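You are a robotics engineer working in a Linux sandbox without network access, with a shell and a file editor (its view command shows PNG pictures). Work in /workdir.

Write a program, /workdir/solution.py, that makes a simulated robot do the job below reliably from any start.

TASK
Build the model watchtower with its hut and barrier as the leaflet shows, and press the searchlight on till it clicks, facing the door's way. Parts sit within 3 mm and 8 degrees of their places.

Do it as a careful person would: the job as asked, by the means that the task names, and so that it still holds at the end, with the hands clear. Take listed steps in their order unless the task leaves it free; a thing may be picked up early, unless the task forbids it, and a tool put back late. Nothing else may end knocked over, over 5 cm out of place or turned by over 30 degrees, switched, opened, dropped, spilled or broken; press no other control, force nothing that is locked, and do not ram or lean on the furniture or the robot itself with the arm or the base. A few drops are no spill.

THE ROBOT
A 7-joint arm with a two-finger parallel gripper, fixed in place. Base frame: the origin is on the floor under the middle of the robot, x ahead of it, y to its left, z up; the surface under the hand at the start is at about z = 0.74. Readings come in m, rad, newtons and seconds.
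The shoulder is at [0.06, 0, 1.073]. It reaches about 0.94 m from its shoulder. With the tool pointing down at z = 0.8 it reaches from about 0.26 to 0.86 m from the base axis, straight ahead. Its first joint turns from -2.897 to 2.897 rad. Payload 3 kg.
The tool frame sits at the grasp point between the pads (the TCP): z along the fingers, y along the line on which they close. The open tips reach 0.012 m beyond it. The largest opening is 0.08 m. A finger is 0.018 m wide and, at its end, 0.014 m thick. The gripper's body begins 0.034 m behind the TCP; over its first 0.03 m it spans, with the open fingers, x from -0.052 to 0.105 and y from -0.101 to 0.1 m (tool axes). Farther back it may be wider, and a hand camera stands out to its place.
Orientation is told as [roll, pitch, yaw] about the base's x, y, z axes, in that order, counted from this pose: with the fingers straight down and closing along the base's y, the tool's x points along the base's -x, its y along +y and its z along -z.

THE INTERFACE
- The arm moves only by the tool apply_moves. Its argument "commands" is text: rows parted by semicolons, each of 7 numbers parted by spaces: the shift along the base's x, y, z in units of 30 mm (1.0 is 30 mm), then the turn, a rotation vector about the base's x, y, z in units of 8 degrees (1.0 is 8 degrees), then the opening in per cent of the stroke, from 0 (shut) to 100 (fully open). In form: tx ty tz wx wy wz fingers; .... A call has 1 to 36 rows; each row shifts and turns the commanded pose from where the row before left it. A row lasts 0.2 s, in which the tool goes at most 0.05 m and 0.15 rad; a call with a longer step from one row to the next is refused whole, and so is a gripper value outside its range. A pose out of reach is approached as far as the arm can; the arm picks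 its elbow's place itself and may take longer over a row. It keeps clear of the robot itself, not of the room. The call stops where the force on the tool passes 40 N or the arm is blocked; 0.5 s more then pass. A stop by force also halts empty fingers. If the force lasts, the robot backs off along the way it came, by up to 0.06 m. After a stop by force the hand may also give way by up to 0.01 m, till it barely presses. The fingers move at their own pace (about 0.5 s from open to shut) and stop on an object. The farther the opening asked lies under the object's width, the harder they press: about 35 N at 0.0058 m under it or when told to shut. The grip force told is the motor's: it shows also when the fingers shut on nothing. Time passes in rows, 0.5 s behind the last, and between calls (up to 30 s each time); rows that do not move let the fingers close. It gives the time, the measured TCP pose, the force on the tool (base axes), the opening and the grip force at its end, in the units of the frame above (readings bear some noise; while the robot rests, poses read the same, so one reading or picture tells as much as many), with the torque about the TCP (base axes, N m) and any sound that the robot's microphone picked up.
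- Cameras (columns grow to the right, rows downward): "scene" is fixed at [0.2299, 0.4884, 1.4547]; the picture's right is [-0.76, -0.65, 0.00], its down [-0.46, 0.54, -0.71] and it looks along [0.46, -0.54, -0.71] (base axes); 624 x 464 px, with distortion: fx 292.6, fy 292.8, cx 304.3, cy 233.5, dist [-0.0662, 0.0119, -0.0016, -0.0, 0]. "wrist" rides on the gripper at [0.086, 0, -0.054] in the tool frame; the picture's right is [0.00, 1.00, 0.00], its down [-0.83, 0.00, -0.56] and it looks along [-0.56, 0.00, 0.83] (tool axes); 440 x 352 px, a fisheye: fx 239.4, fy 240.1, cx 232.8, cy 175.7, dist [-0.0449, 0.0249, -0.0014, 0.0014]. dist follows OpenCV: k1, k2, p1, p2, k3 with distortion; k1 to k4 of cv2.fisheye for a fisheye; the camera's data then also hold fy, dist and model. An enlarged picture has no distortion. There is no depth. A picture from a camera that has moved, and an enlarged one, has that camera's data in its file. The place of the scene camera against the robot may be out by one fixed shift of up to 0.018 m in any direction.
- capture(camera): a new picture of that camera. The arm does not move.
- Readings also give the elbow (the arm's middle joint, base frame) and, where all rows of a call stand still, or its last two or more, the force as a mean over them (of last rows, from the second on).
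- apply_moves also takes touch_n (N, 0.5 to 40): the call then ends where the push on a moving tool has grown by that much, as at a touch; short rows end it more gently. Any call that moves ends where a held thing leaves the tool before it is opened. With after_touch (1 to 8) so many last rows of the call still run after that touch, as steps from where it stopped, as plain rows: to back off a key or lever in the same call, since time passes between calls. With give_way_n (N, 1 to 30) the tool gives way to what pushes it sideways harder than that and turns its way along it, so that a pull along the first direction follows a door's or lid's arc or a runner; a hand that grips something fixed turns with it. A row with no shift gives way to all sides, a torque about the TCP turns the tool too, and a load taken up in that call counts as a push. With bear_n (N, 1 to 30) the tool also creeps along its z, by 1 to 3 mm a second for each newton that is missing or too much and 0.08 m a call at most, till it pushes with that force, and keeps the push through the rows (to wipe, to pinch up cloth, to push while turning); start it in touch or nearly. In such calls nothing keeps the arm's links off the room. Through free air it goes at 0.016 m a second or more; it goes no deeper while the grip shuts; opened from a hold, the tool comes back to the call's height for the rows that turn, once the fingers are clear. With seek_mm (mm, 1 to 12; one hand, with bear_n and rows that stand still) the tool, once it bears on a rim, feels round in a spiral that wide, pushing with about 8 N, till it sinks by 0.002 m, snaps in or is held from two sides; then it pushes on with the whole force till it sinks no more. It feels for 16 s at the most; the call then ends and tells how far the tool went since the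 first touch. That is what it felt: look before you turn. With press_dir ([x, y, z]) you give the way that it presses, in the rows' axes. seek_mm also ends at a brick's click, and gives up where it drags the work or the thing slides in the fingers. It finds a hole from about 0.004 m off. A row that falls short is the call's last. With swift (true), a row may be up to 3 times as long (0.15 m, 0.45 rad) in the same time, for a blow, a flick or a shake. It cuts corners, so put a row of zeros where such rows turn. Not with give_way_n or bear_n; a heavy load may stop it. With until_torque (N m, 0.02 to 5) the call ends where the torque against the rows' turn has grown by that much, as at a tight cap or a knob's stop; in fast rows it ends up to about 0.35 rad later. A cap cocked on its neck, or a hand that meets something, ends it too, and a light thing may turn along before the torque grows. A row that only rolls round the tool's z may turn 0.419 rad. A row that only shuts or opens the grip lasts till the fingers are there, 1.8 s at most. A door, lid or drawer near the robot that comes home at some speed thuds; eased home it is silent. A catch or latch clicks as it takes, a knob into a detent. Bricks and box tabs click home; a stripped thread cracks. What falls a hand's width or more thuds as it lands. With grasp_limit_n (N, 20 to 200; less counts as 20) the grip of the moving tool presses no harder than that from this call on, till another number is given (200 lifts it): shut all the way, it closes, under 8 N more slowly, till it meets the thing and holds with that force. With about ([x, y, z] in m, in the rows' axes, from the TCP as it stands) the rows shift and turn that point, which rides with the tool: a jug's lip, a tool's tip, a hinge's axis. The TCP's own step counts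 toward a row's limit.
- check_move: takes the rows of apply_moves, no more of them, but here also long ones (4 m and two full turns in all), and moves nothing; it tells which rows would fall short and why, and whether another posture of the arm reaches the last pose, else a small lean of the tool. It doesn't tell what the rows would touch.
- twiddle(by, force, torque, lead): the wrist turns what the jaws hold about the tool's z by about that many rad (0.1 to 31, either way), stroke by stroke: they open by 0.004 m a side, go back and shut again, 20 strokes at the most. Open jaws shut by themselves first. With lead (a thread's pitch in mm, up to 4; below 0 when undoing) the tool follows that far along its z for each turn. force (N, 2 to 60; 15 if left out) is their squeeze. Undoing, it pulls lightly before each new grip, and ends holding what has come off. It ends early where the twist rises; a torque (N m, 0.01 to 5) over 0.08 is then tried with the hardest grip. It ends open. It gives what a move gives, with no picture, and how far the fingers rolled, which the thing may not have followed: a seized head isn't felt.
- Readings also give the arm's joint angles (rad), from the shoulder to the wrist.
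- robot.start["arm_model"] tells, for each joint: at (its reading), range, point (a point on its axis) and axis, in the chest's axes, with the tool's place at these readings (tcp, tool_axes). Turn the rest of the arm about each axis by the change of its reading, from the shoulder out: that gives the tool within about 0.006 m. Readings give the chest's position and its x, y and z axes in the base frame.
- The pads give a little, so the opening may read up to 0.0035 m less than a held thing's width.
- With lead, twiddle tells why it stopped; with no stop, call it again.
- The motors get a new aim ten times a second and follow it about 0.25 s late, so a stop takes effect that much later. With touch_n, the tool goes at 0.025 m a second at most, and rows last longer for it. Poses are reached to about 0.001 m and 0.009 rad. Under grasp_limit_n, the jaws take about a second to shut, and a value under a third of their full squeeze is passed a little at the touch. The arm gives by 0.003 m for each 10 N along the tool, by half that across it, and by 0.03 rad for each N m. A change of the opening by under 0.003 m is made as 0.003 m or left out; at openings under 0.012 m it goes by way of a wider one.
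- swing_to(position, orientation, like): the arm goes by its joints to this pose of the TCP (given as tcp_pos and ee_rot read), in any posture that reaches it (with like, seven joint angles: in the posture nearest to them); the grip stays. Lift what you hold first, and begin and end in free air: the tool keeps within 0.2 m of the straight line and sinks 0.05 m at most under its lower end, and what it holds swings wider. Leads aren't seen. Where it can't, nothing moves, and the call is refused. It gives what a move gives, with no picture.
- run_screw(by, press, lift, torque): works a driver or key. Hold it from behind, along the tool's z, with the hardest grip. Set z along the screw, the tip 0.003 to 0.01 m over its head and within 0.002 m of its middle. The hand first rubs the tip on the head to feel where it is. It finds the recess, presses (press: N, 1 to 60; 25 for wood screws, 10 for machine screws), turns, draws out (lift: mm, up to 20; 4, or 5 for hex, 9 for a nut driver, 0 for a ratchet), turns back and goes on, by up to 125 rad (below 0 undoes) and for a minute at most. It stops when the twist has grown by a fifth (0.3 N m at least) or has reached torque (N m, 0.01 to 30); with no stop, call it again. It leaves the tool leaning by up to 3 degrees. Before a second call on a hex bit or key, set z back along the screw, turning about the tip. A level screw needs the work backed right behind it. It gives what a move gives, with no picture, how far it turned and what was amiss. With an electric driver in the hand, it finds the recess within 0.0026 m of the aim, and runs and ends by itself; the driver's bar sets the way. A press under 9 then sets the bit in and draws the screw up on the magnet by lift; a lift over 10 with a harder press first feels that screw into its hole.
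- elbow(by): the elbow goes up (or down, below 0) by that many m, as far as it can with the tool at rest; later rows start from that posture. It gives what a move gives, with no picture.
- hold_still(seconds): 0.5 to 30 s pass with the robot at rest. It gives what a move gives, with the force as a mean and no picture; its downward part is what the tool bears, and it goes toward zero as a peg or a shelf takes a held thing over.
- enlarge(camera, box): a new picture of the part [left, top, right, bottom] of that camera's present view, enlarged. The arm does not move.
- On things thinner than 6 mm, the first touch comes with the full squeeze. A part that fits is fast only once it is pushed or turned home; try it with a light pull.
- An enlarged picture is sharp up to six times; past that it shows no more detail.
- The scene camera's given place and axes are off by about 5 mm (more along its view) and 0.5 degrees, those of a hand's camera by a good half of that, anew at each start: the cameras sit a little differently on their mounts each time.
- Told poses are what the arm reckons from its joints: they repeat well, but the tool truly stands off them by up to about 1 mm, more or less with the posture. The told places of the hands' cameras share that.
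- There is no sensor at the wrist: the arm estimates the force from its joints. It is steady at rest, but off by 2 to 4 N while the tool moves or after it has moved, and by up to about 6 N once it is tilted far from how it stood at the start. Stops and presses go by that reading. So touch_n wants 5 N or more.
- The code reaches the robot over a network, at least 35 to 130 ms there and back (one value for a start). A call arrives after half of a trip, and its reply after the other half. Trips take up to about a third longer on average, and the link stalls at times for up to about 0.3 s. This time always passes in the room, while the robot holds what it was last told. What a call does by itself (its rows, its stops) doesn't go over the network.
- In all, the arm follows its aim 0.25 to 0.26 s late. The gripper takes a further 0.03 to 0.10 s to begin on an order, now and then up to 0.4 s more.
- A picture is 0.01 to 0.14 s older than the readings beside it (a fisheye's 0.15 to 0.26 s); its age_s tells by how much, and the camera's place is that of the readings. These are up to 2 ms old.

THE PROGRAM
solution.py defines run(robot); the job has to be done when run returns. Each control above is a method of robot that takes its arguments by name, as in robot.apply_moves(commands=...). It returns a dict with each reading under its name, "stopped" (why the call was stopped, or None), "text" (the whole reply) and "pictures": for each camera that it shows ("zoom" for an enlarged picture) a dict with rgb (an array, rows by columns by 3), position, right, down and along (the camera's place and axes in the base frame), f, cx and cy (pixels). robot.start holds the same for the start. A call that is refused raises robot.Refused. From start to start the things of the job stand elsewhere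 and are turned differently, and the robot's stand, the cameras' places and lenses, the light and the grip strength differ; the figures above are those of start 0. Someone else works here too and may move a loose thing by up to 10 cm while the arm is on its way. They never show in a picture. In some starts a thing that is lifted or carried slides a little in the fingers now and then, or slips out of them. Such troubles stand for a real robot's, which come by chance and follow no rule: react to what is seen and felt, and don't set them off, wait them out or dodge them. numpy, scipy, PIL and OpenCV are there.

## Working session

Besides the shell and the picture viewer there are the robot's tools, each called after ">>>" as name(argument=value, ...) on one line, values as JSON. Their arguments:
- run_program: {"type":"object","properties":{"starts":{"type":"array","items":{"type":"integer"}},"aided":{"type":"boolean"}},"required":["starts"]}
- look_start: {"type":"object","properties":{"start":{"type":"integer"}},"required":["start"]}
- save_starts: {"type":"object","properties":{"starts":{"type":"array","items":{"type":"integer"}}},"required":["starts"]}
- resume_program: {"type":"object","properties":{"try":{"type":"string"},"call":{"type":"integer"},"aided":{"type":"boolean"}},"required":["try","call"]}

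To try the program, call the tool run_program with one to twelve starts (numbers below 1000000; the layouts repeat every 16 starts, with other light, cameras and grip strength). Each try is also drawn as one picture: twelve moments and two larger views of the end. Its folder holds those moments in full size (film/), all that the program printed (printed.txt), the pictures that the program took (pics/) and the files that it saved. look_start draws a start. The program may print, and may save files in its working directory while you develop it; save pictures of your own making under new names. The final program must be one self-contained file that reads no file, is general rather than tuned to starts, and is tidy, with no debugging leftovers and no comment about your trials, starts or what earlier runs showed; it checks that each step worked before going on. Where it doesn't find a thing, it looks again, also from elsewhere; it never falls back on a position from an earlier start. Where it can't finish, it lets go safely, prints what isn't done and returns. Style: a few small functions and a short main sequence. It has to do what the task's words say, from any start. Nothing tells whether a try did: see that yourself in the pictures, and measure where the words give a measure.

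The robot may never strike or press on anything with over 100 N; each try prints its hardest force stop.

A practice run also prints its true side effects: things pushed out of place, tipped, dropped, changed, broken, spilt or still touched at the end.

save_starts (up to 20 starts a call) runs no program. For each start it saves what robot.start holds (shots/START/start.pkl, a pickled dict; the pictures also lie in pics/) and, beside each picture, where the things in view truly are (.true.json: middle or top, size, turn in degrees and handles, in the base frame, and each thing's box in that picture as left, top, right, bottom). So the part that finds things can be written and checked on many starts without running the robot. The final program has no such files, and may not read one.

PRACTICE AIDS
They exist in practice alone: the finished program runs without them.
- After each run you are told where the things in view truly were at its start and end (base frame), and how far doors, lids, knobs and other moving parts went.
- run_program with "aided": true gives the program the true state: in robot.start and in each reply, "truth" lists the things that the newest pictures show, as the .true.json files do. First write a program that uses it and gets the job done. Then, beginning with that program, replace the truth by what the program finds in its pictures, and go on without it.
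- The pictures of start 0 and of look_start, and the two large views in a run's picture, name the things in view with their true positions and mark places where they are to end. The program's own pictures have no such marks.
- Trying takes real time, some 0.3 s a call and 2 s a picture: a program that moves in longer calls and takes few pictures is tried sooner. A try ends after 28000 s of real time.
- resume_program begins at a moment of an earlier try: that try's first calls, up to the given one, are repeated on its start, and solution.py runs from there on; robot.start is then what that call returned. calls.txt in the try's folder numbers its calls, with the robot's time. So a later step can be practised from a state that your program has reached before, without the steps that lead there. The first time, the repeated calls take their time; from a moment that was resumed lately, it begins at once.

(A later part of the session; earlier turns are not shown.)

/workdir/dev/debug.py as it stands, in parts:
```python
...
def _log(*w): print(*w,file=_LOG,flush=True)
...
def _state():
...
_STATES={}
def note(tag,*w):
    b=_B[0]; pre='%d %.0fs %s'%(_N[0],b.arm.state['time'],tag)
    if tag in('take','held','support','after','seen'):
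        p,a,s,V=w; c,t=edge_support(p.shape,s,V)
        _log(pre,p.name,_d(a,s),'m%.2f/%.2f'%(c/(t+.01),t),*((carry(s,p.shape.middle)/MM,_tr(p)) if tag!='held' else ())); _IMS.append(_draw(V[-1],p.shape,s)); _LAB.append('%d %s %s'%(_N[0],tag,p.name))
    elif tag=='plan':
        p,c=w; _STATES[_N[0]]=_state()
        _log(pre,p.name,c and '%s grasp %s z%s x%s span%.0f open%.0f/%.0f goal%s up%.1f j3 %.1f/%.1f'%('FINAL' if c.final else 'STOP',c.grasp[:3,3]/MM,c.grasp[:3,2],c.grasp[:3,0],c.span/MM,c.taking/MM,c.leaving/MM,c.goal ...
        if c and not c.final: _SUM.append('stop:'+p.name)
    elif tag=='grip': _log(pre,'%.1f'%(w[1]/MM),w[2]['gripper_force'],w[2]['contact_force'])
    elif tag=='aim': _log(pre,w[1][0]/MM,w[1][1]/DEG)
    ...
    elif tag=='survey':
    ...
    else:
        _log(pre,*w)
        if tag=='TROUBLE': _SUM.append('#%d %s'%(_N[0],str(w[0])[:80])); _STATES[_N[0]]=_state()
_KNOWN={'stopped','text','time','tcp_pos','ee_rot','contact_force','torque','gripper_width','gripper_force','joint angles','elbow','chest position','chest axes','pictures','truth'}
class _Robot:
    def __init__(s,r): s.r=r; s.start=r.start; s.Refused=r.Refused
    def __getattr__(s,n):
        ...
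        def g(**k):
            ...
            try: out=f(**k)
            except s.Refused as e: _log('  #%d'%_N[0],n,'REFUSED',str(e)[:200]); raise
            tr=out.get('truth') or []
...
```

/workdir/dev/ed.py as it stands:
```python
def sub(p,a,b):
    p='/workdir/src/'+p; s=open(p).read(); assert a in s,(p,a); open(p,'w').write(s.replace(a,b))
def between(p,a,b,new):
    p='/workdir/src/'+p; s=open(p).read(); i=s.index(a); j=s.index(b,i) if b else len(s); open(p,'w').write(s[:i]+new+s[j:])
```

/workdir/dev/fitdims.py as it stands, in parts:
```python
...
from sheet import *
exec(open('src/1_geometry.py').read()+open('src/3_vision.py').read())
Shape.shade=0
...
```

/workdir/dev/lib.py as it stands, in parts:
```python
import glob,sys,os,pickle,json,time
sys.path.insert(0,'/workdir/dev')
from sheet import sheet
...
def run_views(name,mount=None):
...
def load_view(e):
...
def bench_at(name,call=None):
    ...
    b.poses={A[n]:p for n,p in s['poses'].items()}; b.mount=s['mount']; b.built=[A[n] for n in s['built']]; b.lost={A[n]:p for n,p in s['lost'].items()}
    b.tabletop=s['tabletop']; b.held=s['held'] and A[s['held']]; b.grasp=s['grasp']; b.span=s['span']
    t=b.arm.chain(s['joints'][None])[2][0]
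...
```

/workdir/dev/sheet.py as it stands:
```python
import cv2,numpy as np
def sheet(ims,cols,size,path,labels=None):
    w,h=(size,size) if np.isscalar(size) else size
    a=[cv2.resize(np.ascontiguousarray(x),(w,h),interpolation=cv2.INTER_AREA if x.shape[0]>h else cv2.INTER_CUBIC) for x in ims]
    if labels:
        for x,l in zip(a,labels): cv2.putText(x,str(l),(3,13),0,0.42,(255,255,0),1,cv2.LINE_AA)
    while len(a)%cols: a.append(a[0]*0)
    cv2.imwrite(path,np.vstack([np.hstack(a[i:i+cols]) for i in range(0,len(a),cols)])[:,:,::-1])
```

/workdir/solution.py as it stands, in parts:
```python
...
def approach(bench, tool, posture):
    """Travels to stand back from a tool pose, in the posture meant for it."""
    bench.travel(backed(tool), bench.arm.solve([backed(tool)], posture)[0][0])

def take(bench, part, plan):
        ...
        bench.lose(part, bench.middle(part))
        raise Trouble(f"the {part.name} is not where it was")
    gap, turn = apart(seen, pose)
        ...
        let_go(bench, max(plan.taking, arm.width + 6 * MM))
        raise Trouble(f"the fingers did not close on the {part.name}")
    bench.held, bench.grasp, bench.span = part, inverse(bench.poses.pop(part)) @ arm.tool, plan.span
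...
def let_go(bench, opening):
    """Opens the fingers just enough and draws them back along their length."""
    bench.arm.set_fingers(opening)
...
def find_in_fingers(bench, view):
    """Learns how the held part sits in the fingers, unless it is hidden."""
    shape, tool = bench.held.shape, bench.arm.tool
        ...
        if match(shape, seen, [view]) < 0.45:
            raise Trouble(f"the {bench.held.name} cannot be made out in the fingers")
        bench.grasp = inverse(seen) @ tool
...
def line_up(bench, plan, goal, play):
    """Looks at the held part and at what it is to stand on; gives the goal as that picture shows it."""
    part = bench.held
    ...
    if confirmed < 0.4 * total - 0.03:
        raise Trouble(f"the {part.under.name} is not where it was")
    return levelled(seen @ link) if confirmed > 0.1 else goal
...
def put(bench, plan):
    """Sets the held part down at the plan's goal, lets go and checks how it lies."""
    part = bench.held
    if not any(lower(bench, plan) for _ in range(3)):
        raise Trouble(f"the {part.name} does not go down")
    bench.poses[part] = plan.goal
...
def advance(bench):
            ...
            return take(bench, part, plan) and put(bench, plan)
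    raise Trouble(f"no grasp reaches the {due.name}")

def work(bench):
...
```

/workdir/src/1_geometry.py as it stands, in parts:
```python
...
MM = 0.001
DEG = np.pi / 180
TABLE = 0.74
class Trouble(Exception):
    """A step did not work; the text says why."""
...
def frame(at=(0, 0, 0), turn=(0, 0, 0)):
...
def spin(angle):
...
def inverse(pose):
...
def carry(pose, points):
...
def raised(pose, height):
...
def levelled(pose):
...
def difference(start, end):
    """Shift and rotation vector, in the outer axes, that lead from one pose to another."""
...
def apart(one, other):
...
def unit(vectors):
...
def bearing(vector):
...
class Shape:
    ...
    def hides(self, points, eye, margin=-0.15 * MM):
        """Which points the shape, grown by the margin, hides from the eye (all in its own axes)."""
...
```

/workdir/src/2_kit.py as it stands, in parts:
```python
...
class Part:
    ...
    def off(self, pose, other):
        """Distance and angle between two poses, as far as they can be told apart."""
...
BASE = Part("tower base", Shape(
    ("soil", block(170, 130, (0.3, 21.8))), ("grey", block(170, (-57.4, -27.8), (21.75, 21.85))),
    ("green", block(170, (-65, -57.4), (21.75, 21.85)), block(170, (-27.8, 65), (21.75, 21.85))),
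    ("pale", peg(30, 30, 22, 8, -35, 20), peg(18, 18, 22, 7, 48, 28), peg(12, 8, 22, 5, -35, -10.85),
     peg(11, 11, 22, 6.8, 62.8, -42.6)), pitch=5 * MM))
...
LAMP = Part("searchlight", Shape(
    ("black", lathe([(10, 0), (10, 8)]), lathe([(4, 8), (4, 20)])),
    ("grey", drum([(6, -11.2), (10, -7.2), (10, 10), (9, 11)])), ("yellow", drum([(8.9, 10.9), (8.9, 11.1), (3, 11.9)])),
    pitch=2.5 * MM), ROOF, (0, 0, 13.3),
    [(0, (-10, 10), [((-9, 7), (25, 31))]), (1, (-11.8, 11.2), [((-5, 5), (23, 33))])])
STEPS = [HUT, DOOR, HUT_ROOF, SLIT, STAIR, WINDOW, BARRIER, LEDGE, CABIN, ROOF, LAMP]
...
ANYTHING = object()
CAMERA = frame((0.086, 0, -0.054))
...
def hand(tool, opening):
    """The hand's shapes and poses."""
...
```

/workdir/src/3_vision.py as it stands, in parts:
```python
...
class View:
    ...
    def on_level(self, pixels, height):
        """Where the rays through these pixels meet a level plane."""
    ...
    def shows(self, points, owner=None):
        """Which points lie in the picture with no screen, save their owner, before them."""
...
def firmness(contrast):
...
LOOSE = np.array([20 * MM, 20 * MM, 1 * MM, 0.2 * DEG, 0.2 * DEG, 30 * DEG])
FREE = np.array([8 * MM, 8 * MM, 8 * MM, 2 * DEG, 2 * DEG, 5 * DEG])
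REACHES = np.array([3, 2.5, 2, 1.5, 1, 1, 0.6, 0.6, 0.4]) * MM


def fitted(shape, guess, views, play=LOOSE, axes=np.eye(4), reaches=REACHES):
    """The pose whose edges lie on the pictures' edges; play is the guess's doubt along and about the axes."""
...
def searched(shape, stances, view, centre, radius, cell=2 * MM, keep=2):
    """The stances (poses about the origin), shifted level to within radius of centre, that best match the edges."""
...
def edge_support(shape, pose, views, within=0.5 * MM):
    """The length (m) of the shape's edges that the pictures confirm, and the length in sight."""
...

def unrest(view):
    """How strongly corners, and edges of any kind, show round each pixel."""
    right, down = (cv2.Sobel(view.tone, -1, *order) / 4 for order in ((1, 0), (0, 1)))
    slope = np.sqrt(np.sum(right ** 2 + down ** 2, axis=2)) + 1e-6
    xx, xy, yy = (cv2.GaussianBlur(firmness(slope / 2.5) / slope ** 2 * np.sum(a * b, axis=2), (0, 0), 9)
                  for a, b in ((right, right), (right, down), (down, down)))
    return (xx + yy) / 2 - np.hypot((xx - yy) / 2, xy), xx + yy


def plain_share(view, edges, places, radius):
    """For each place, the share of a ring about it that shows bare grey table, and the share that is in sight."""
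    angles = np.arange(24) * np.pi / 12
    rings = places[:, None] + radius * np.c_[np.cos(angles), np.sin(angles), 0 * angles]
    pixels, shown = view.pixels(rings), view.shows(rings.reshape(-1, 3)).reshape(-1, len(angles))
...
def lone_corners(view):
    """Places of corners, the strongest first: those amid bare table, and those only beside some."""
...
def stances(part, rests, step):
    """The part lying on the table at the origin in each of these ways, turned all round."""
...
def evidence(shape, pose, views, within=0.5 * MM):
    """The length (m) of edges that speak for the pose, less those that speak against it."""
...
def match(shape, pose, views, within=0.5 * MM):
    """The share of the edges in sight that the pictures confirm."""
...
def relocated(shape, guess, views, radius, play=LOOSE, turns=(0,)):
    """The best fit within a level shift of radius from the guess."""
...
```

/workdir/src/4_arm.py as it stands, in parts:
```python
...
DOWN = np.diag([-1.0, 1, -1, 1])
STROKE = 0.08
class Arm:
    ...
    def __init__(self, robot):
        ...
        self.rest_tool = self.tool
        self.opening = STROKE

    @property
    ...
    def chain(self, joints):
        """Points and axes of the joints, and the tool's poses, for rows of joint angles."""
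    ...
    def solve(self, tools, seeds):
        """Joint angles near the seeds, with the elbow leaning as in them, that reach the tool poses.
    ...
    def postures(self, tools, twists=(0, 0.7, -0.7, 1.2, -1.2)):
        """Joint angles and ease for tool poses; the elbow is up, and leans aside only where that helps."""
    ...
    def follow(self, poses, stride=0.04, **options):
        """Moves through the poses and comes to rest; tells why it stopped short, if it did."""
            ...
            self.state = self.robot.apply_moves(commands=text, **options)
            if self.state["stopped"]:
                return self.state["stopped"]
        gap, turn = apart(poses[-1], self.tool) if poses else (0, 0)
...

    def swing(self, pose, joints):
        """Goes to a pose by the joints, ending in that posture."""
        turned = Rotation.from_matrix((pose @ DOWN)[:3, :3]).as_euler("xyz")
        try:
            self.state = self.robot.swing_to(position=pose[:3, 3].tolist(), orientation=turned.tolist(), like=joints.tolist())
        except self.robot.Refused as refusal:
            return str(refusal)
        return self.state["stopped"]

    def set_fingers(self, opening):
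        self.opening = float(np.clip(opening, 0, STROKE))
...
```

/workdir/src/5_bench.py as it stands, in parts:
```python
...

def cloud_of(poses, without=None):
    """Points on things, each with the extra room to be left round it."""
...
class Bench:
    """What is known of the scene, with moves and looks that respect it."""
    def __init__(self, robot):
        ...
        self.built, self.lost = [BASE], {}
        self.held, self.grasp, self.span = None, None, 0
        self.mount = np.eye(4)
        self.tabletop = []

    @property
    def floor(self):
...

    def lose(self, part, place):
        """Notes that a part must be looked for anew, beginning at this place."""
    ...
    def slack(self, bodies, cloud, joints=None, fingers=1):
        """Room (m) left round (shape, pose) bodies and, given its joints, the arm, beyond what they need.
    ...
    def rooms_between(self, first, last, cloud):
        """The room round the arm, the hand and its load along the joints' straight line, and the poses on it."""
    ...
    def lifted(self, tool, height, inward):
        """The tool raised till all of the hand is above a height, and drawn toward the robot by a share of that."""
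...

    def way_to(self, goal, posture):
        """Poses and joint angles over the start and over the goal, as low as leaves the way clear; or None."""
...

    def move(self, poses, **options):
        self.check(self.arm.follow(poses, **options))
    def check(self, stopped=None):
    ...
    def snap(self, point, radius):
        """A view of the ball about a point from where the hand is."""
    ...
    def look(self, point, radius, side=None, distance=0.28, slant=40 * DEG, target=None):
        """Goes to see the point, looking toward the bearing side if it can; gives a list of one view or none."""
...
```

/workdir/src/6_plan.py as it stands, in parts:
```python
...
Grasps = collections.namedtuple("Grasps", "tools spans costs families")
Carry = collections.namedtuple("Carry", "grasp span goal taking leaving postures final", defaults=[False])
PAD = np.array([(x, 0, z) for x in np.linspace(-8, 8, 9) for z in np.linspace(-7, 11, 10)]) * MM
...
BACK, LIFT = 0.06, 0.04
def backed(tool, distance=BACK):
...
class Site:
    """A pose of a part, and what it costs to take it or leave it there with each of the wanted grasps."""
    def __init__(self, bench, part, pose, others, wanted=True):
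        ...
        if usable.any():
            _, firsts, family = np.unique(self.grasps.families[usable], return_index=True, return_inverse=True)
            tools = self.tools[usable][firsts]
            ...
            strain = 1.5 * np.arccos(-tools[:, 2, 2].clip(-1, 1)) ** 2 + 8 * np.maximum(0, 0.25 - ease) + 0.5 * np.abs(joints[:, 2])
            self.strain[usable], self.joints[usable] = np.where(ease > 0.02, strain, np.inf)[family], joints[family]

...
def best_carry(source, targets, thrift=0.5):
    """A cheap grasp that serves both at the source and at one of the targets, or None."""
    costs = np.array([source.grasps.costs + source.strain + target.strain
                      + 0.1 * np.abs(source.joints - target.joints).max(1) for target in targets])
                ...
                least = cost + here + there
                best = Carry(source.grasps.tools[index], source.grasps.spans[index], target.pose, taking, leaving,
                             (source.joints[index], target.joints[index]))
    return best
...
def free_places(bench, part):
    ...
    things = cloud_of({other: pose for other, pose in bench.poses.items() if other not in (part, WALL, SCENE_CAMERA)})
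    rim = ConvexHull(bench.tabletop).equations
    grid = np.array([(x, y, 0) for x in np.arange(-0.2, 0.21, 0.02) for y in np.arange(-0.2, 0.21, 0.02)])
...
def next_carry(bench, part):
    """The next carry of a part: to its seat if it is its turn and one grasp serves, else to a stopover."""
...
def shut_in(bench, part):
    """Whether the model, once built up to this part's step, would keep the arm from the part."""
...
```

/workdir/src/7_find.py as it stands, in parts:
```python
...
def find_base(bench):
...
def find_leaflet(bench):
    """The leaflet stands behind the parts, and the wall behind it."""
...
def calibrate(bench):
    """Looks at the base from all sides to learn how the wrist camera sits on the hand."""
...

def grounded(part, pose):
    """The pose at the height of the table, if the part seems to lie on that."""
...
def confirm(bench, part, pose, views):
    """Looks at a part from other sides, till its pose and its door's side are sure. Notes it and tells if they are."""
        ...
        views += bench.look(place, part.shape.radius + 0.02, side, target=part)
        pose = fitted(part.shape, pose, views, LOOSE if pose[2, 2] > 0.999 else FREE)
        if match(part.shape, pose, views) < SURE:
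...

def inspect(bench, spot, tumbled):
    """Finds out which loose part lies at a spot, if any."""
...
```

View /workdir/tmp_ims.png

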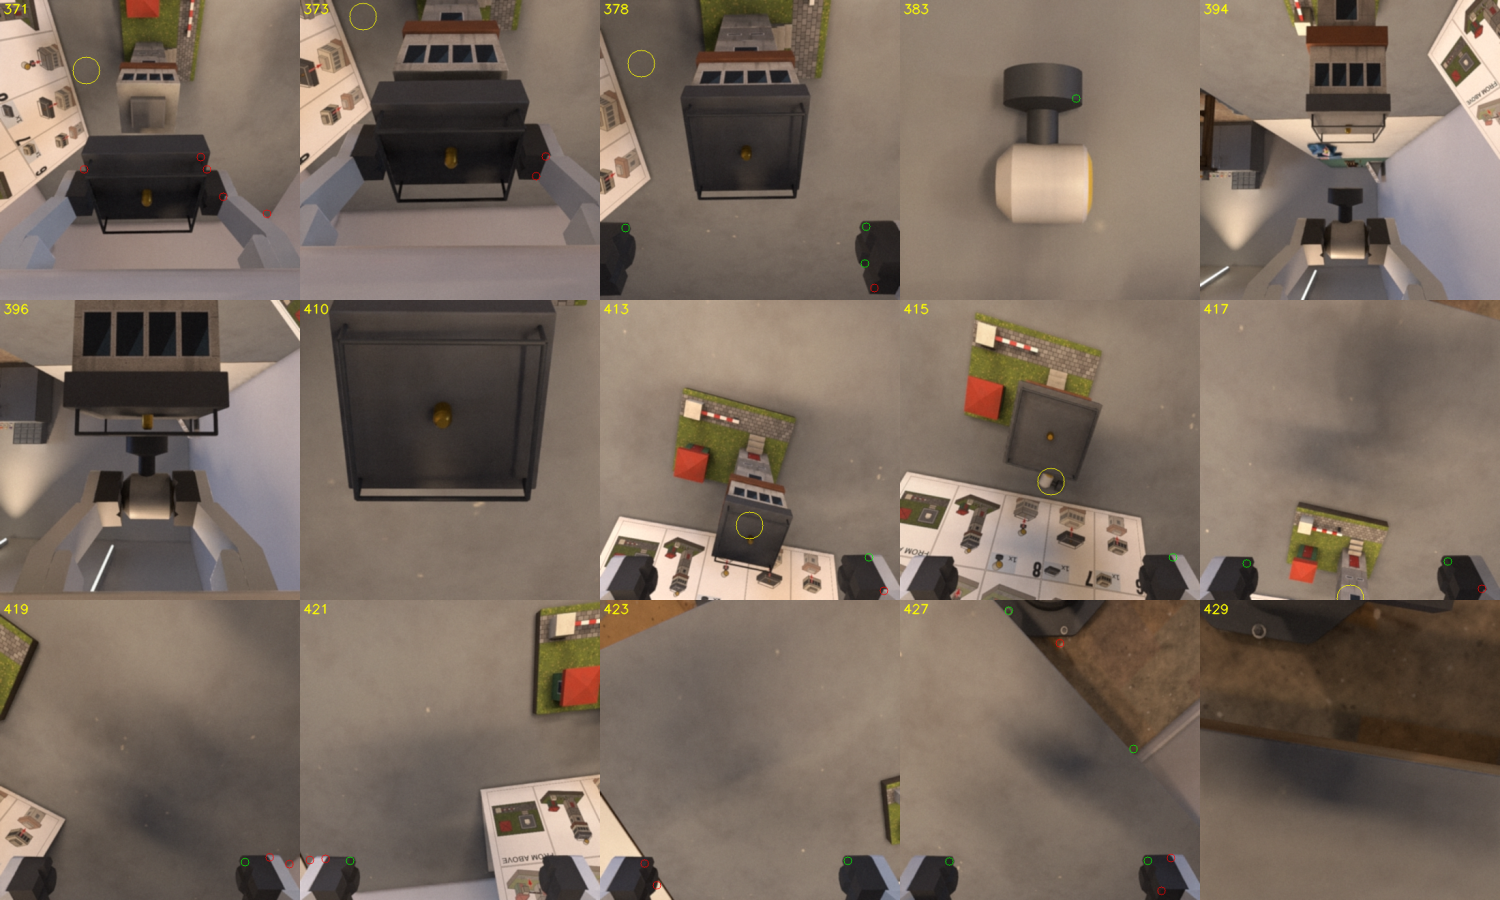

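```bash
cd /workdir && python - <<'E'
import sys; sys.path.insert(0,'/workdir/dev')
from ed import *
# vision: known things are masked before corners are sought
between('3_vision.py','def unrest(view):','def plain_share','''def unrest(view):
    """How strongly corners, and edges of any kind, show round each pixel, known things apart."""
    grid = np.dstack(np.meshgrid(*(np.arange(2, length, 4) for length in view.size)))
    bare = view.shows(view.on_level(grid.reshape(-1, 2), TABLE)).reshape(grid.shape[:2])
    bare = cv2.resize(cv2.erode(bare.astype(np.float32), np.ones((3, 3))), view.size) > 0.99
    right, down = (cv2.Sobel(view.tone, -1, *order) / 4 * bare[..., None] for order in ((1, 0), (0, 1)))
    slope = np.sqrt(np.sum(right ** 2 + down ** 2, axis=2)) + 1e-6
    xx, xy, yy = (cv2.GaussianBlur(firmness(slope / 2.5) / slope ** 2 * np.sum(a * b, axis=2), (0, 0), 9)
                  for a, b in ((right, right), (right, down), (down, down)))
    return (xx + yy) / 2 - np.hypot((xx - yy) / 2, xy), xx + yy


''')
sub('3_vision.py','''FREE = np.array([8 * MM, 8 * MM, 8 * MM, 2 * DEG, 2 * DEG, 5 * DEG])
''','''FREE = np.array([8 * MM, 8 * MM, 8 * MM, 2 * DEG, 2 * DEG, 5 * DEG])
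ASKEW = np.array([8 * MM, 8 * MM, 8 * MM, 15 * DEG, 15 * DEG, 15 * DEG])
''')
# arm
sub('4_arm.py','''        self.opening = STROKE
''','''        self.opening, self.clicked = STROKE, False
''')
sub('4_arm.py','''            if self.state["stopped"]:
                return''','''            self.clicked |= any(sound in str(self.state.get("heard")) for sound in ("snap", "click"))
            if self.state["stopped"]:
                return''')
between('4_arm.py','    def swing(','    def set_fingers','''    def swing(self, pose, joints):
        """Goes to a pose by the joints, ending in that posture; where that is refused, along the same way by rows."""
        turned = Rotation.from_matrix((pose @ DOWN)[:3, :3]).as_euler("xyz")
        try:
            self.state = self.robot.swing_to(position=pose[:3, 3].tolist(), orientation=turned.tolist(), like=joints.tolist())
        except self.robot.Refused:
            return self.follow([*self.chain(np.linspace(self.joints, joints, 14)[1:-1])[2], pose])
        return self.state["stopped"]

''')
# bench
between('5_bench.py','    def way_to(','    def move(','''    def crossing_clear(self, stations, cloud):
        for first, last in zip(stations, stations[1:]):
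            rooms, tools = self.rooms_between(first, last, cloud)
            if min(rooms) < 0.012 or min(map(self.lowest, tools)) < self.floor - 0.012:
                return False
        return True

    def way_to(self, goal, posture):
        """Poses over the start and the goal, as low as leaves the way clear, and joint angles between; or None."""
        cloud, ends = cloud_of(self.poses), [self.arm.joints, posture]
        for fold, height, inward in itertools.product((0, 0.35, 0.7), np.arange(self.floor, 1.2, 0.045), (0, 0.6)):
            tools = [self.lifted(tool, height, inward) for tool in (self.arm.tool, goal)]
            stations, ease = self.arm.solve(tools, ends)
            if fold:
                stations = np.insert(stations, 1, (stations + fold * FOLD).clip(*(self.arm.limits + [0.1, -0.1]).T), axis=0)
            if ease.min() > -0.5 and self.crossing_clear(stations, cloud):
                legs = [self.rooms_between(low, high, cloud)[0] for low, high in zip(ends, stations[[0, -1]])]
                if all(min(leg) > min(leg[0] - MM, 0) for leg in legs):
                    return tools, stations
        return None

    def travel(self, goal, posture, way=None):
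        """Up, across by the joints, and down to the goal."""
        way = way or self.way_to(goal, posture)
        if way is None:
            raise Trouble("there is no clear way for the arm")
        (above_start, above_goal), stations = way
        if apart(self.arm.tool, above_start)[0] > MM:
            self.move([above_start])
        stages = np.vstack([np.linspace(first, last, int(np.abs(last - first).max() / 1.2) + 2)[1:]
                            for first, last in zip(stations, stations[1:])])
        for pose, joints in zip([*self.arm.chain(stages)[2][:-1], above_goal], stages):
            self.check(self.arm.swing(pose, joints))
        if apart(above_goal, goal)[0] > MM:
            self.move([goal])

''')
sub('5_bench.py','''def cloud_of(''','''FOLD = np.array([0, -1, 0, 0.6, 0, 0, 0])


def cloud_of(''')
sub('5_bench.py','''        self.held, self.grasp, self.span = None, None, 0
        self.mount = np.eye(4)
        self.tabletop = []
''','''        self.held, self.grasp, self.span = None, None, 0
        self.mount = np.eye(4)
        self.tabletop, self.surveys = [], 0
        self.failures = collections.Counter()
''')
sub('5_bench.py','''    def lose(self''','''    def seat(self, part):
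        return self.poses[part.under] @ part.seat

    def lose(self''')
# planner
sub('6_plan.py','''"grasp span goal taking leaving postures final"''','''"grasp span family goal taking leaving postures final"''')
sub('6_plan.py','''best = Carry(source.grasps.tools[index], source.grasps.spans[index], target.pose, taking, leaving,
                             (source.joints[index], target.joints[index]))''','''best = Carry(grasps.tools[index], grasps.spans[index], grasps.families[index], target.pose,
                             taking, leaving, (source.joints[index], target.joints[index]))''')
sub('6_plan.py','''    costs = np.array([source.grasps.costs + source.strain''','''    grasps = source.grasps
    costs = np.array([grasps.costs + source.strain''')
sub('6_plan.py','''            self.strain[usable], self.joints[usable]''','''            strain += [bench.failures[part, number] for number in numbers]
            self.strain[usable], self.joints[usable]''')
sub('6_plan.py','''            _, firsts, family = np.unique''','''            numbers, firsts, family = np.unique''')
sub('6_plan.py','''rim = ConvexHull(bench.tabletop).equations''','''rim = ConvexHull(bench.tabletop, qhull_options="QJ").equations''')
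# finding
sub('7_find.py','''LOOSE if pose[2, 2] > 0.999 else FREE)''','''LOOSE if on_foot(pose) else ASKEW)''')
sub('7_find.py','''def grounded(''','''def on_foot(pose):
    """Whether a part in this pose stands upright on the table."""
    return pose[2, 2] > 0.999 and pose[2, 3] < TABLE + 4 * MM


def grounded(''')
between('7_find.py','def inspect(',None,'''def inspect(bench, spot):
    """Finds out which loose part lies at a spot, if any."""
    loose = [part for part in STEPS if part not in bench.built]
    for turn, slant in ((-45, 38), (45, 25)):
        for view in bench.look(spot, 0.08, bearing(spot) + turn * DEG, slant=slant * DEG):
            sightings = []
            for part in loose:
                rests = part.rests if part is LAMP or bench.surveys and part not in bench.poses else part.rests[:1]
                found = searched(part.shape, stances(part, rests, 6 * DEG), view, spot, 0.05, keep=1 + len(rests))
                sightings += [(part, fitted(part.shape, pose, [view])) for pose in found]
            for part, pose in sorted(sightings, key=lambda s: -evidence(s[0].shape, s[1], [view]))[:3]:
                known = part in bench.poses and apart(pose, bench.poses[part])[0] < 8 * MM
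                if not known and evidence(part.shape, pose, [view]) > 0.02 and confirm(bench, part, pose, [view]):
                    return


def explained(bench, eye, spot):
    """Whether a known loose part lies on the ray from the eye through a spot."""
    beyond = spot + 0.05 * unit(spot - eye)
    return any(part.shape.hides(carry(inverse(pose), [beyond]), carry(inverse(pose), eye), 8 * MM)[0]
               for part, pose in bench.poses.items() if part in STEPS and part not in bench.built)


def tiles_about(place):
    """Places to look down on, spreading out from a given one over the arm's reach."""
    tiles = [carry(spin(bearing(place) + step * 0.28 / reach), (reach, 0, TABLE + 0.01))
             for reach in (0.5, 0.78) for step in range(-2, 3)]
    return [np.r_[place[:2], TABLE + 0.01]] + sorted(tiles, key=lambda tile: np.linalg.norm(tile - place))


def spots_about(bench, place, turn):
    """Eyes and the spots they see where a part may lie, tile by tile; the doubtful ones come last."""
    later = []
    for tile in tiles_about(place):
        for view in bench.look(tile, 0.21, bearing(tile) + turn, 0.4, 18 * DEG + abs(turn) / 8, ANYTHING):
            likely, doubtful = lone_corners(view)
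            later += [(view.eye, spot) for spot in doubtful]
            yield from ((view.eye, spot) for spot in likely)
    yield from sorted(later, key=lambda seen: np.linalg.norm(seen[1] - place))[:12]


def survey(bench, place, turn):
    """Searches the table from a place outward, with views turned so far, till all parts are known."""
    tried = []
    for eye, spot in spots_about(bench, place, turn):
        if all(np.linalg.norm(spot - other) > 0.02 for other in tried) and not explained(bench, eye, spot):
            tried.append(spot)
            inspect(bench, spot)
            if all(part in bench.poses for part in STEPS):
                break
    bench.surveys += 1


def search_model(bench, part, turn):
    """Looks for a lost part askew on its own seat, and then on the base's top."""
    sites = [(bench.seat(part), part.rests[:1], 0.02)] if part.under in bench.built else []
    sites.append((raised(bench.poses[BASE], 22 * MM - part.peg_height), part.rests, 0.1))
    for site, rests, radius in sites:
        place = raised(site, part.peg_height)[:3, 3]
        for view in bench.look(place, radius + 0.04, bearing(place) + turn, 0.3, 35 * DEG, part.under):
            lying = [raised(stance, place[2] - TABLE) for stance in stances(part, rests, 8 * DEG)]
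            found = [fitted(part.shape, pose, [view], ASKEW, reaches=np.r_[2 * REACHES[:4], REACHES])
                     for pose in searched(part.shape, lying, view, place, radius, 3 * MM, 8)]
            pose = max(found, key=lambda pose: evidence(part.shape, pose, [view]))
            note("seen", part, pose, pose, [view])
            if evidence(part.shape, pose, [view]) > 0.02 and confirm(bench, part, pose, [view]):
                return


def find_lost(bench):
    """Looks for the parts whose poses are not known, from one side after another."""
    for turn in np.array([0, 80, -80]) * DEG:
        for part, place in list(bench.lost.items()):
            if part not in bench.poses and bench.surveys and np.linalg.norm((place - bench.middle(BASE))[:2]) < 0.2:
                search_model(bench, part, turn)
        missing = [part for part in bench.lost if part not in bench.poses]
        if missing:
            survey(bench, bench.lost[missing[0]], turn)
    bench.lost = {part: place for part, place in bench.lost.items() if part not in bench.poses}
    if len(bench.tabletop) < 3:
        bench.tabletop = [bench.middle(part)[:2] for part in STEPS + [BASE] if part in bench.poses]


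def lies_at(bench, part, pose):
    """Whether a look from where the hand is, or else from the road's side, shows the part in this pose."""
    place, radius = carry(pose, part.shape.middle), part.shape.radius + 0.025
    looks = (bench.look(place, radius, bearing(bench.poses[BASE][:, 1]) + turn * DEG, 0.22, 50 * DEG, part)
             for turn in (0, 70, -70))
    for views in itertools.chain([[bench.snap(place, radius)]], looks):
        seen = fitted(part.shape, pose, views, FREE)
        note("after", part, pose, seen, views)
        gap, turn = apart(seen, pose)
        if evidence(part.shape, seen, views) > 0.02 and gap < 4 * MM and turn < 5 * DEG:
            return True
    return False


def review(bench):
    """Finds the base anew and checks each part on it; those off their seats, and those above them, count as lost."""
    place = bench.middle(BASE)
    views = bench.look(place + (0, 0, 0.04), 0.2, bearing(bench.poses[BASE][:, 1]), 0.42, 40 * DEG, ANYTHING)
    if views:
        seen = relocated(BASE.shape, bench.poses[BASE], views, 0.11, turns=np.arange(-30, 31, 3) * DEG)
        note("seen", BASE, bench.poses[BASE], seen, views)
        if match(BASE.shape, seen, views) > 0.5 and apart(seen, bench.poses[BASE])[0] > 2 * MM:
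            bench.poses[BASE] = levelled(raised(seen, TABLE - seen[2, 3]))
    for part in bench.built[1:]:
        bench.poses[part] = bench.seat(part)
    for part in bench.built[1:]:
        if part.under not in bench.built or not lies_at(bench, part, bench.poses[part]):
            bench.built.remove(part)
            bench.lose(part, bench.middle(part))
''')
E
cat > src/8_build.py <<'E'


# ---------------------------------------------------------------- taking and putting

IN_HAND = np.array([5 * MM, 1.5 * MM, 5 * MM, 1 * DEG, 8 * DEG, 1 * DEG])
STANDING = np.array([4 * MM, 4 * MM, 1.5 * MM, 0.3 * DEG, 0.3 * DEG, 4 * DEG])
FEELERS = np.array([(0, 0), (1.5, 0), (-1.5, 0), (0, 1.5), (0, -1.5), (3, 0), (-3, 0)]) * MM


def note(*words):
    pass


def approach(bench, tool, posture):
    """Travels to stand back from a tool pose, in the posture meant for it."""
    bench.travel(backed(tool), bench.arm.solve([backed(tool)], posture)[0][0])


def let_go(bench, opening):
    """Opens the fingers just enough and draws them back along their length."""
    bench.arm.set_fingers(opening)
    bench.held = None
    bench.move([backed(bench.arm.tool)], stride=0.015)
    bench.arm.set_fingers(STROKE)


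def sight(bench, part, plan):
    """Looks at the part from close by; tells if it lies as the plan supposed."""
    pose = bench.poses[part]
    bench.arm.set_fingers(STROKE)
    approach(bench, pose @ plan.grasp, plan.postures[0])
    views = [bench.snap(bench.middle(part), part.shape.radius + 0.015)]
    tilting = 1 if on_foot(pose) else 8
    seen = relocated(part.shape, pose, views, 6 * MM, STANDING * [1, 1, 0.3, tilting, tilting, 1])
    note("take", part, pose, seen, views)
    if match(part.shape, seen, views) < 0.5:
        bench.lose(part, bench.middle(part))
        raise Trouble(f"the {part.name} is not where it was")
    bench.poses[part] = grounded(part, seen)
    gap, turn = apart(seen, pose)
    return gap < 4 * MM and turn < 5 * DEG


def grip(bench, part, plan):
    """Goes in from the near look and shuts the fingers on the part."""
    arm, tool = bench.arm, bench.poses[part] @ plan.grasp
    arm.set_fingers(plan.taking)
    stopped = arm.follow([backed(tool, BACK * 0.75), tool], stride=5 * MM, touch_n=10)
    if not stopped:
        arm.set_fingers(plan.span - 0.01)
    note("grip", part, arm.width - plan.span, arm.state)
    if stopped or abs(arm.width - plan.span + MM) > 3 * MM:
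        bench.lose(part, bench.middle(part))
        let_go(bench, max(plan.taking, arm.width + 6 * MM))
        raise Trouble(f"the fingers did not close on the {part.name}")
    bench.held, bench.grasp, bench.span = part, inverse(bench.poses.pop(part)) @ arm.tool, plan.span


def find_in_fingers(bench, view):
    """Learns how the held part sits in the fingers, unless it is hidden."""
    shape, tool = bench.held.shape, bench.arm.tool
    guess = tool @ inverse(bench.grasp)
    seen = fitted(shape, guess, [view], IN_HAND, tool)
    if edge_support(shape, guess, [view])[1] > 0.06:
        if match(shape, seen, [view]) < 0.7:
            slides = [tool @ frame((x * MM, 0, z * MM), (0, turn * DEG, 0)) @ inverse(bench.grasp)
                      for x, z, turn in itertools.product((-5, 0, 5), (-5, 0, 5, 10), (-24, -12, 0, 12, 24))]
            seen = max([seen] + [fitted(shape, slid, [view], IN_HAND, tool) for slid in slides],
                       key=lambda pose: evidence(shape, pose, [view]) - 2 * apart(pose, guess)[0])
        note("held", bench.held, guess, seen, [view])
        if match(shape, seen, [view]) < 0.45:
            raise Trouble(f"the {bench.held.name} cannot be made out in the fingers")
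        bench.grasp = inverse(seen) @ tool
        view.screens = [(other, seen if other is shape else pose) for other, pose in view.screens]


def line_up(bench, plan, goal, play):
    """Looks at the held part and at what it is to stand on; gives the goal as that picture shows it."""
    part = bench.held
    middle, below = carry(bench.arm.tool @ inverse(bench.grasp), part.shape.middle), carry(goal, (0, 0, -0.01))
    view = bench.snap((middle + below) / 2, max(part.shape.radius, 0.04) + np.linalg.norm(middle - below) / 2)
    find_in_fingers(bench, view)
    if bench.slack(hand(plan.goal @ bench.grasp, plan.leaving), cloud_of(bench.poses)) < -3 * MM:
        raise Trouble(f"the {part.name} has slid too far in the fingers")
    if not plan.final:
        return goal
    link = inverse(bench.poses[part.under]) @ plan.goal
    seen = fitted(part.under.shape, goal @ inverse(link), [view], play)
    note("support", part.under, goal @ inverse(link), seen, [view])
    confirmed, total = edge_support(part.under.shape, seen, [view])
    if confirmed < 0.4 * total - 0.03:
        raise Trouble(f"the {part.under.name} is not where it was")
    return levelled(seen @ link) if confirmed > 0.1 else goal


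def lower(bench, plan):
    """Brings the held part over its goal and sets it down, feeling for the peg; tells if it found that."""
    arm, part = bench.arm, bench.held
    hover = (part.peg_height if plan.final else 0) + 3 * MM
    force, entered, steps = (15, 6.5 * MM, 0.7 * FEELERS) if part is LAMP and plan.final else (10, 2.8 * MM, FEELERS)
    approach(bench, raised(plan.goal, hover) @ bench.grasp, plan.postures[1])
    goal = line_up(bench, plan, plan.goal, STANDING)
    above = raised(goal, hover + 8 * MM) @ bench.grasp
    stopped = arm.follow([backed(above, 0.04), above, raised(above, -8 * MM)], stride=5 * MM, touch_n=12)
    bench.check()
    for step in [] if stopped else steps:
        goal = line_up(bench, plan, goal, STANDING / 3)
        along_sight = spin(bearing(goal[:3, 3] - carry(arm.tool, CAMERA[:3, 3])))
        tool = frame(carry(along_sight, (*step, 0))) @ goal @ bench.grasp
        note("aim", part, difference(arm.tool, raised(tool, hover)))
        stopped = arm.follow([raised(tool, hover - MM), raised(tool, -5 * MM)], stride=1.5 * MM, touch_n=force)
        note("down", part, stopped, difference(tool, arm.tool), arm.state)
        bench.check()
        height = arm.tool[2, 3] - tool[2, 3]
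        if height < entered or not plan.final:
            return True
        bench.move([raised(arm.tool, max(hover - height, 2 * MM))])
        if height > hover - 0.5 * MM:
            break
    bench.move([raised(arm.tool, 5 * MM), backed(raised(arm.tool, 5 * MM))], stride=0.015)
    return False


def push_till_click(arm):
    """Pushes down, a little harder each time, till a click is heard or the push is firm; then eases off."""
    unloaded, push = arm.state["contact_force"][2], 0
    for _ in range(12):
        if arm.clicked or push > 29:
            break
        arm.follow([raised(arm.tool, -2 * MM)], stride=MM)
        push = arm.state["contact_force"][2] - unloaded
        note("push", push, arm.tool[2, 3], arm.clicked)
    arm.follow([raised(arm.tool, max(push, 0) * 0.27 * MM)], stride=3 * MM)


def press(bench):
    """Presses on the searchlight, which sits on its pin, with the shut fingertips."""
    arm = bench.arm
    top = frame(carry(bench.poses[LAMP], (0, 0, 0.05))) @ spin(bearing(arm.tool[:, 1]) - np.pi / 2) @ DOWN
    arm.set_fingers(0)
    bench.move([raised(top, 0.025)])
    arm.follow([top], stride=2 * MM, touch_n=8)
    push_till_click(arm)
    bench.move([raised(top, 0.04)])
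    arm.set_fingers(STROKE)


def put(bench, plan):
    """Sets the held part down at the plan's goal, lets go and checks how it lies."""
    arm, part = bench.arm, bench.held
    to_click, arm.clicked = part is LAMP and plan.final, False
    if not any(lower(bench, plan) for _ in range(3)):
        raise Trouble(f"the {part.name} does not go down")
    if to_click:
        push_till_click(arm)
    bench.poses[part] = bench.seat(part) if plan.final else plan.goal
    let_go(bench, plan.leaving)
    if to_click and not arm.clicked:
        press(bench)
    if not lies_at(bench, part, bench.poses[part]) or to_click and not arm.clicked:
        bench.lose(part, bench.middle(part))
        raise Trouble(f"the {part.name} does not sit where it was put")
    if plan.final:
        bench.built.append(part)


def put_back(bench, tool, plan):
    """Sets the held part down where the tool took it or, failing that, right below the hand."""
    arm, part = bench.arm, bench.held
    try:
        approach(bench, raised(tool, 0.02), plan.postures[0])
        arm.follow([raised(tool, 0.02), raised(tool, -0.01)], stride=4 * MM, touch_n=10)
    except Trouble:
        arm.follow([raised(arm.tool, TABLE - arm.tool[2, 3])], stride=5 * MM, touch_n=8)
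    bench.lose(part, arm.tool[:3, 3])
    let_go(bench, plan.taking)


def carry_out(bench, part, plan):
    """Takes the part and puts it as planned. Whatever happens, the hand ends empty."""
    if sight(bench, part, plan):
        grip(bench, part, plan)
        taken = bench.arm.tool
        try:
            bench.move([raised(taken, LIFT)], stride=0.02)
            put(bench, plan)
        finally:
            if bench.held:
                put_back(bench, taken, plan)


# ---------------------------------------------------------------- the job

def candidates(bench):
    """Parts worth carrying now: those that the model would shut in, the one that is due, and then its neighbours."""
    due, *later = [part for part in STEPS if part not in bench.built]
    if due not in bench.poses:
        raise Trouble(f"the {due.name} is not to be seen")
    later = [part for part in later if part in bench.poses]
    yield from (part for part in later if shut_in(bench, part))
    yield due
    gaps = {part: np.linalg.norm(bench.middle(part) - bench.middle(due)) for part in later}
    yield from (part for part in sorted(later, key=gaps.get) if gaps[part] < 0.13)
    raise Trouble(f"no grasp reaches the {due.name}")


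def advance(bench):
    """Finds what is lost, then carries one part once."""
    find_lost(bench)
    for part in candidates(bench):
        plan = next_carry(bench, part)
        note("plan", part, plan)
        if plan:
            bench.failures[part, plan.family] += 0.5
            carry_out(bench, part, plan)
            return


def build(bench):
    """Works till all parts sit, looking the model over after trouble near it and at the end."""
    doubt, idle = False, 0
    while idle < 10:
        count = len(bench.built)
        try:
            if doubt or LAMP in bench.built:
                review(bench)
            doubt = False
            if len(bench.built) > len(STEPS):
                return
            advance(bench)
        except Trouble as trouble:
            note("TROUBLE", trouble)
            doubt = not any(np.linalg.norm((place - bench.middle(BASE))[:2]) > 0.2 for place in bench.lost.values())
        idle = 0 if len(bench.built) > count else idle + 1


def run(robot):
    bench = Bench(robot)
    find_base(bench)
    find_leaflet(bench)
    calibrate(bench)
    bench.lost = {part: bench.middle(BASE) for part in STEPS}
    find_lost(bench)
    note("survey", bench)
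    build(bench)
E
python - <<'E'
s=open('/workdir/dev/debug.py').read()
s=s.replace("p,a,s,V=w; c,t","p,a,s,V=w\n        if not V: return _log(pre,p.name,'no view')\n        c,t")
s=s.replace("'REFUSED',str(e)[:200])","'REFUSED',str(e)[:200],k,_B[0].arm.joints.tolist())")
s=s.replace("if tag=='TROUBLE': _SUM.append('#%d %s'%(_N[0],str(w[0])[:80])); _STATES[_N[0]]=_state()","if tag=='TROUBLE':\n            _SUM.append('#%d %s'%(_N[0],str(w[0])[:80])); _STATES[_N[0]]=_state()\n            if sum(x[0]=='#' for x in _SUM)>=7: raise SystemError('dev limit')")
open('/workdir/dev/debug.py','w').write(s)
s=open('/workdir/dev/resume.py').read().replace('work(b)','build(b)').replace("b.tabletop=s['tabletop'];","b.surveys=1; b.tabletop=s['tabletop'];"); open('/workdir/dev/resume.py','w').write(s)
E
cat > dev/d1.py <<'E'
from lib import *
b=bench_at('014_start35'); V=run_views('014_start35')
for n in (413,415):
    v=load_view(V[n]); t=v.told@inverse(CAMERA); v.screens=[(p.shape,q) for p,q in b.poses.items()]+hand(t,.08); t0=time.time(); print(n,*lone_corners(v),time.time()-t0)
b=bench_at('014_start42',374); 
for p in STEPS[:-1]: b.poses[p]=b.seat(p)
src=Site(b,LAMP,b.poses[LAMP],cloud_of(b.poses,LAMP)); 
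for turn in (0,np.pi):
    plan=best_carry(src,[Site(b,LAMP,b.seat(LAMP)@spin(turn),cloud_of(b.poses,LAMP))])
    c=bench_at('014_start42',384); g=backed(raised(plan.goal,.011)@plan.grasp); t0=time.time(); w=c.way_to(g,c.arm.solve([g],plan.postures[1])[0][0]); print(plan.postures,w and w[1],time.time()-t0)
E
OMP_NUM_THREADS=1 python dev/d1.py; dev/mk.sh
```

```text
413 [] [] 0.17853498458862305
415 [] [] 0.10351300239562988
(array([-0.14,  0.71, -0.  ,  1.94, -1.94,  0.36, -0.74]), array([ 0.35,  0.67, -0.  ,  1.34,  0.31,  1.95, -2.77])) [[-1.04  0.7   0.97  2.05 -1.3   0.72  1.46]
 [ 0.31  0.95 -0.    0.73  0.34  2.28 -2.69]] 1.0634300708770752
(array([-0.7 ,  0.82,  0.56,  1.94, -1.42,  0.51,  1.62]), array([ 0.58,  0.05,  0.  ,  2.45, -2.23,  0.74, -0.53])) [[-2.13  0.68  2.13  2.5  -1.01  1.    1.3 ]
 [ 0.67 -0.4  -0.    2.7  -1.93  0.7  -0.83]] 2.7278740406036377
```

```bash
cd /workdir && cat > dev/d1.py <<'E'
from lib import *
b=bench_at('014_start35'); V=run_views('014_start35'); ims=[]
for n in (415,419,421):
    v=load_view(V[n]); t=v.told@inverse(CAMERA); v.screens=[(p.shape,q) for p,q in b.poses.items()]+hand(t,.08)
    c,e=unrest(v); r,k=np.nonzero((c==cv2.dilate(c,np.ones((15,15))))&(c>.015)); print(n,[(int(x),int(y),round(float(c[y,x]),3)) for x,y in zip(k,r)])
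    im=v.rgb.copy(); im[...,0]+=e*400; ims.append(im.clip(0,255).astype(np.uint8))
sheet(ims,3,440,'/workdir/tmp_ims.png')
E
OMP_NUM_THREADS=1 python dev/d1.py
```

```text
415 [(385, 158, 0.023), (427, 183, 0.033), (229, 270, 0.059), (365, 272, 0.015)]
419 [(144, 177, 0.022), (371, 201, 0.03), (180, 211, 0.045), (327, 231, 0.018), (179, 244, 0.015), (115, 277, 0.015), (213, 289, 0.027), (283, 310, 0.016), (174, 312, 0.016), (244, 312, 0.034), (214, 329, 0.035), (255, 350, 0.015), (263, 388, 0.015)]
421 [(187, 161, 0.038), (400, 183, 0.016), (82, 248, 0.017), (240, 343, 0.015), (162, 374, 0.015), (245, 376, 0.015)]
```

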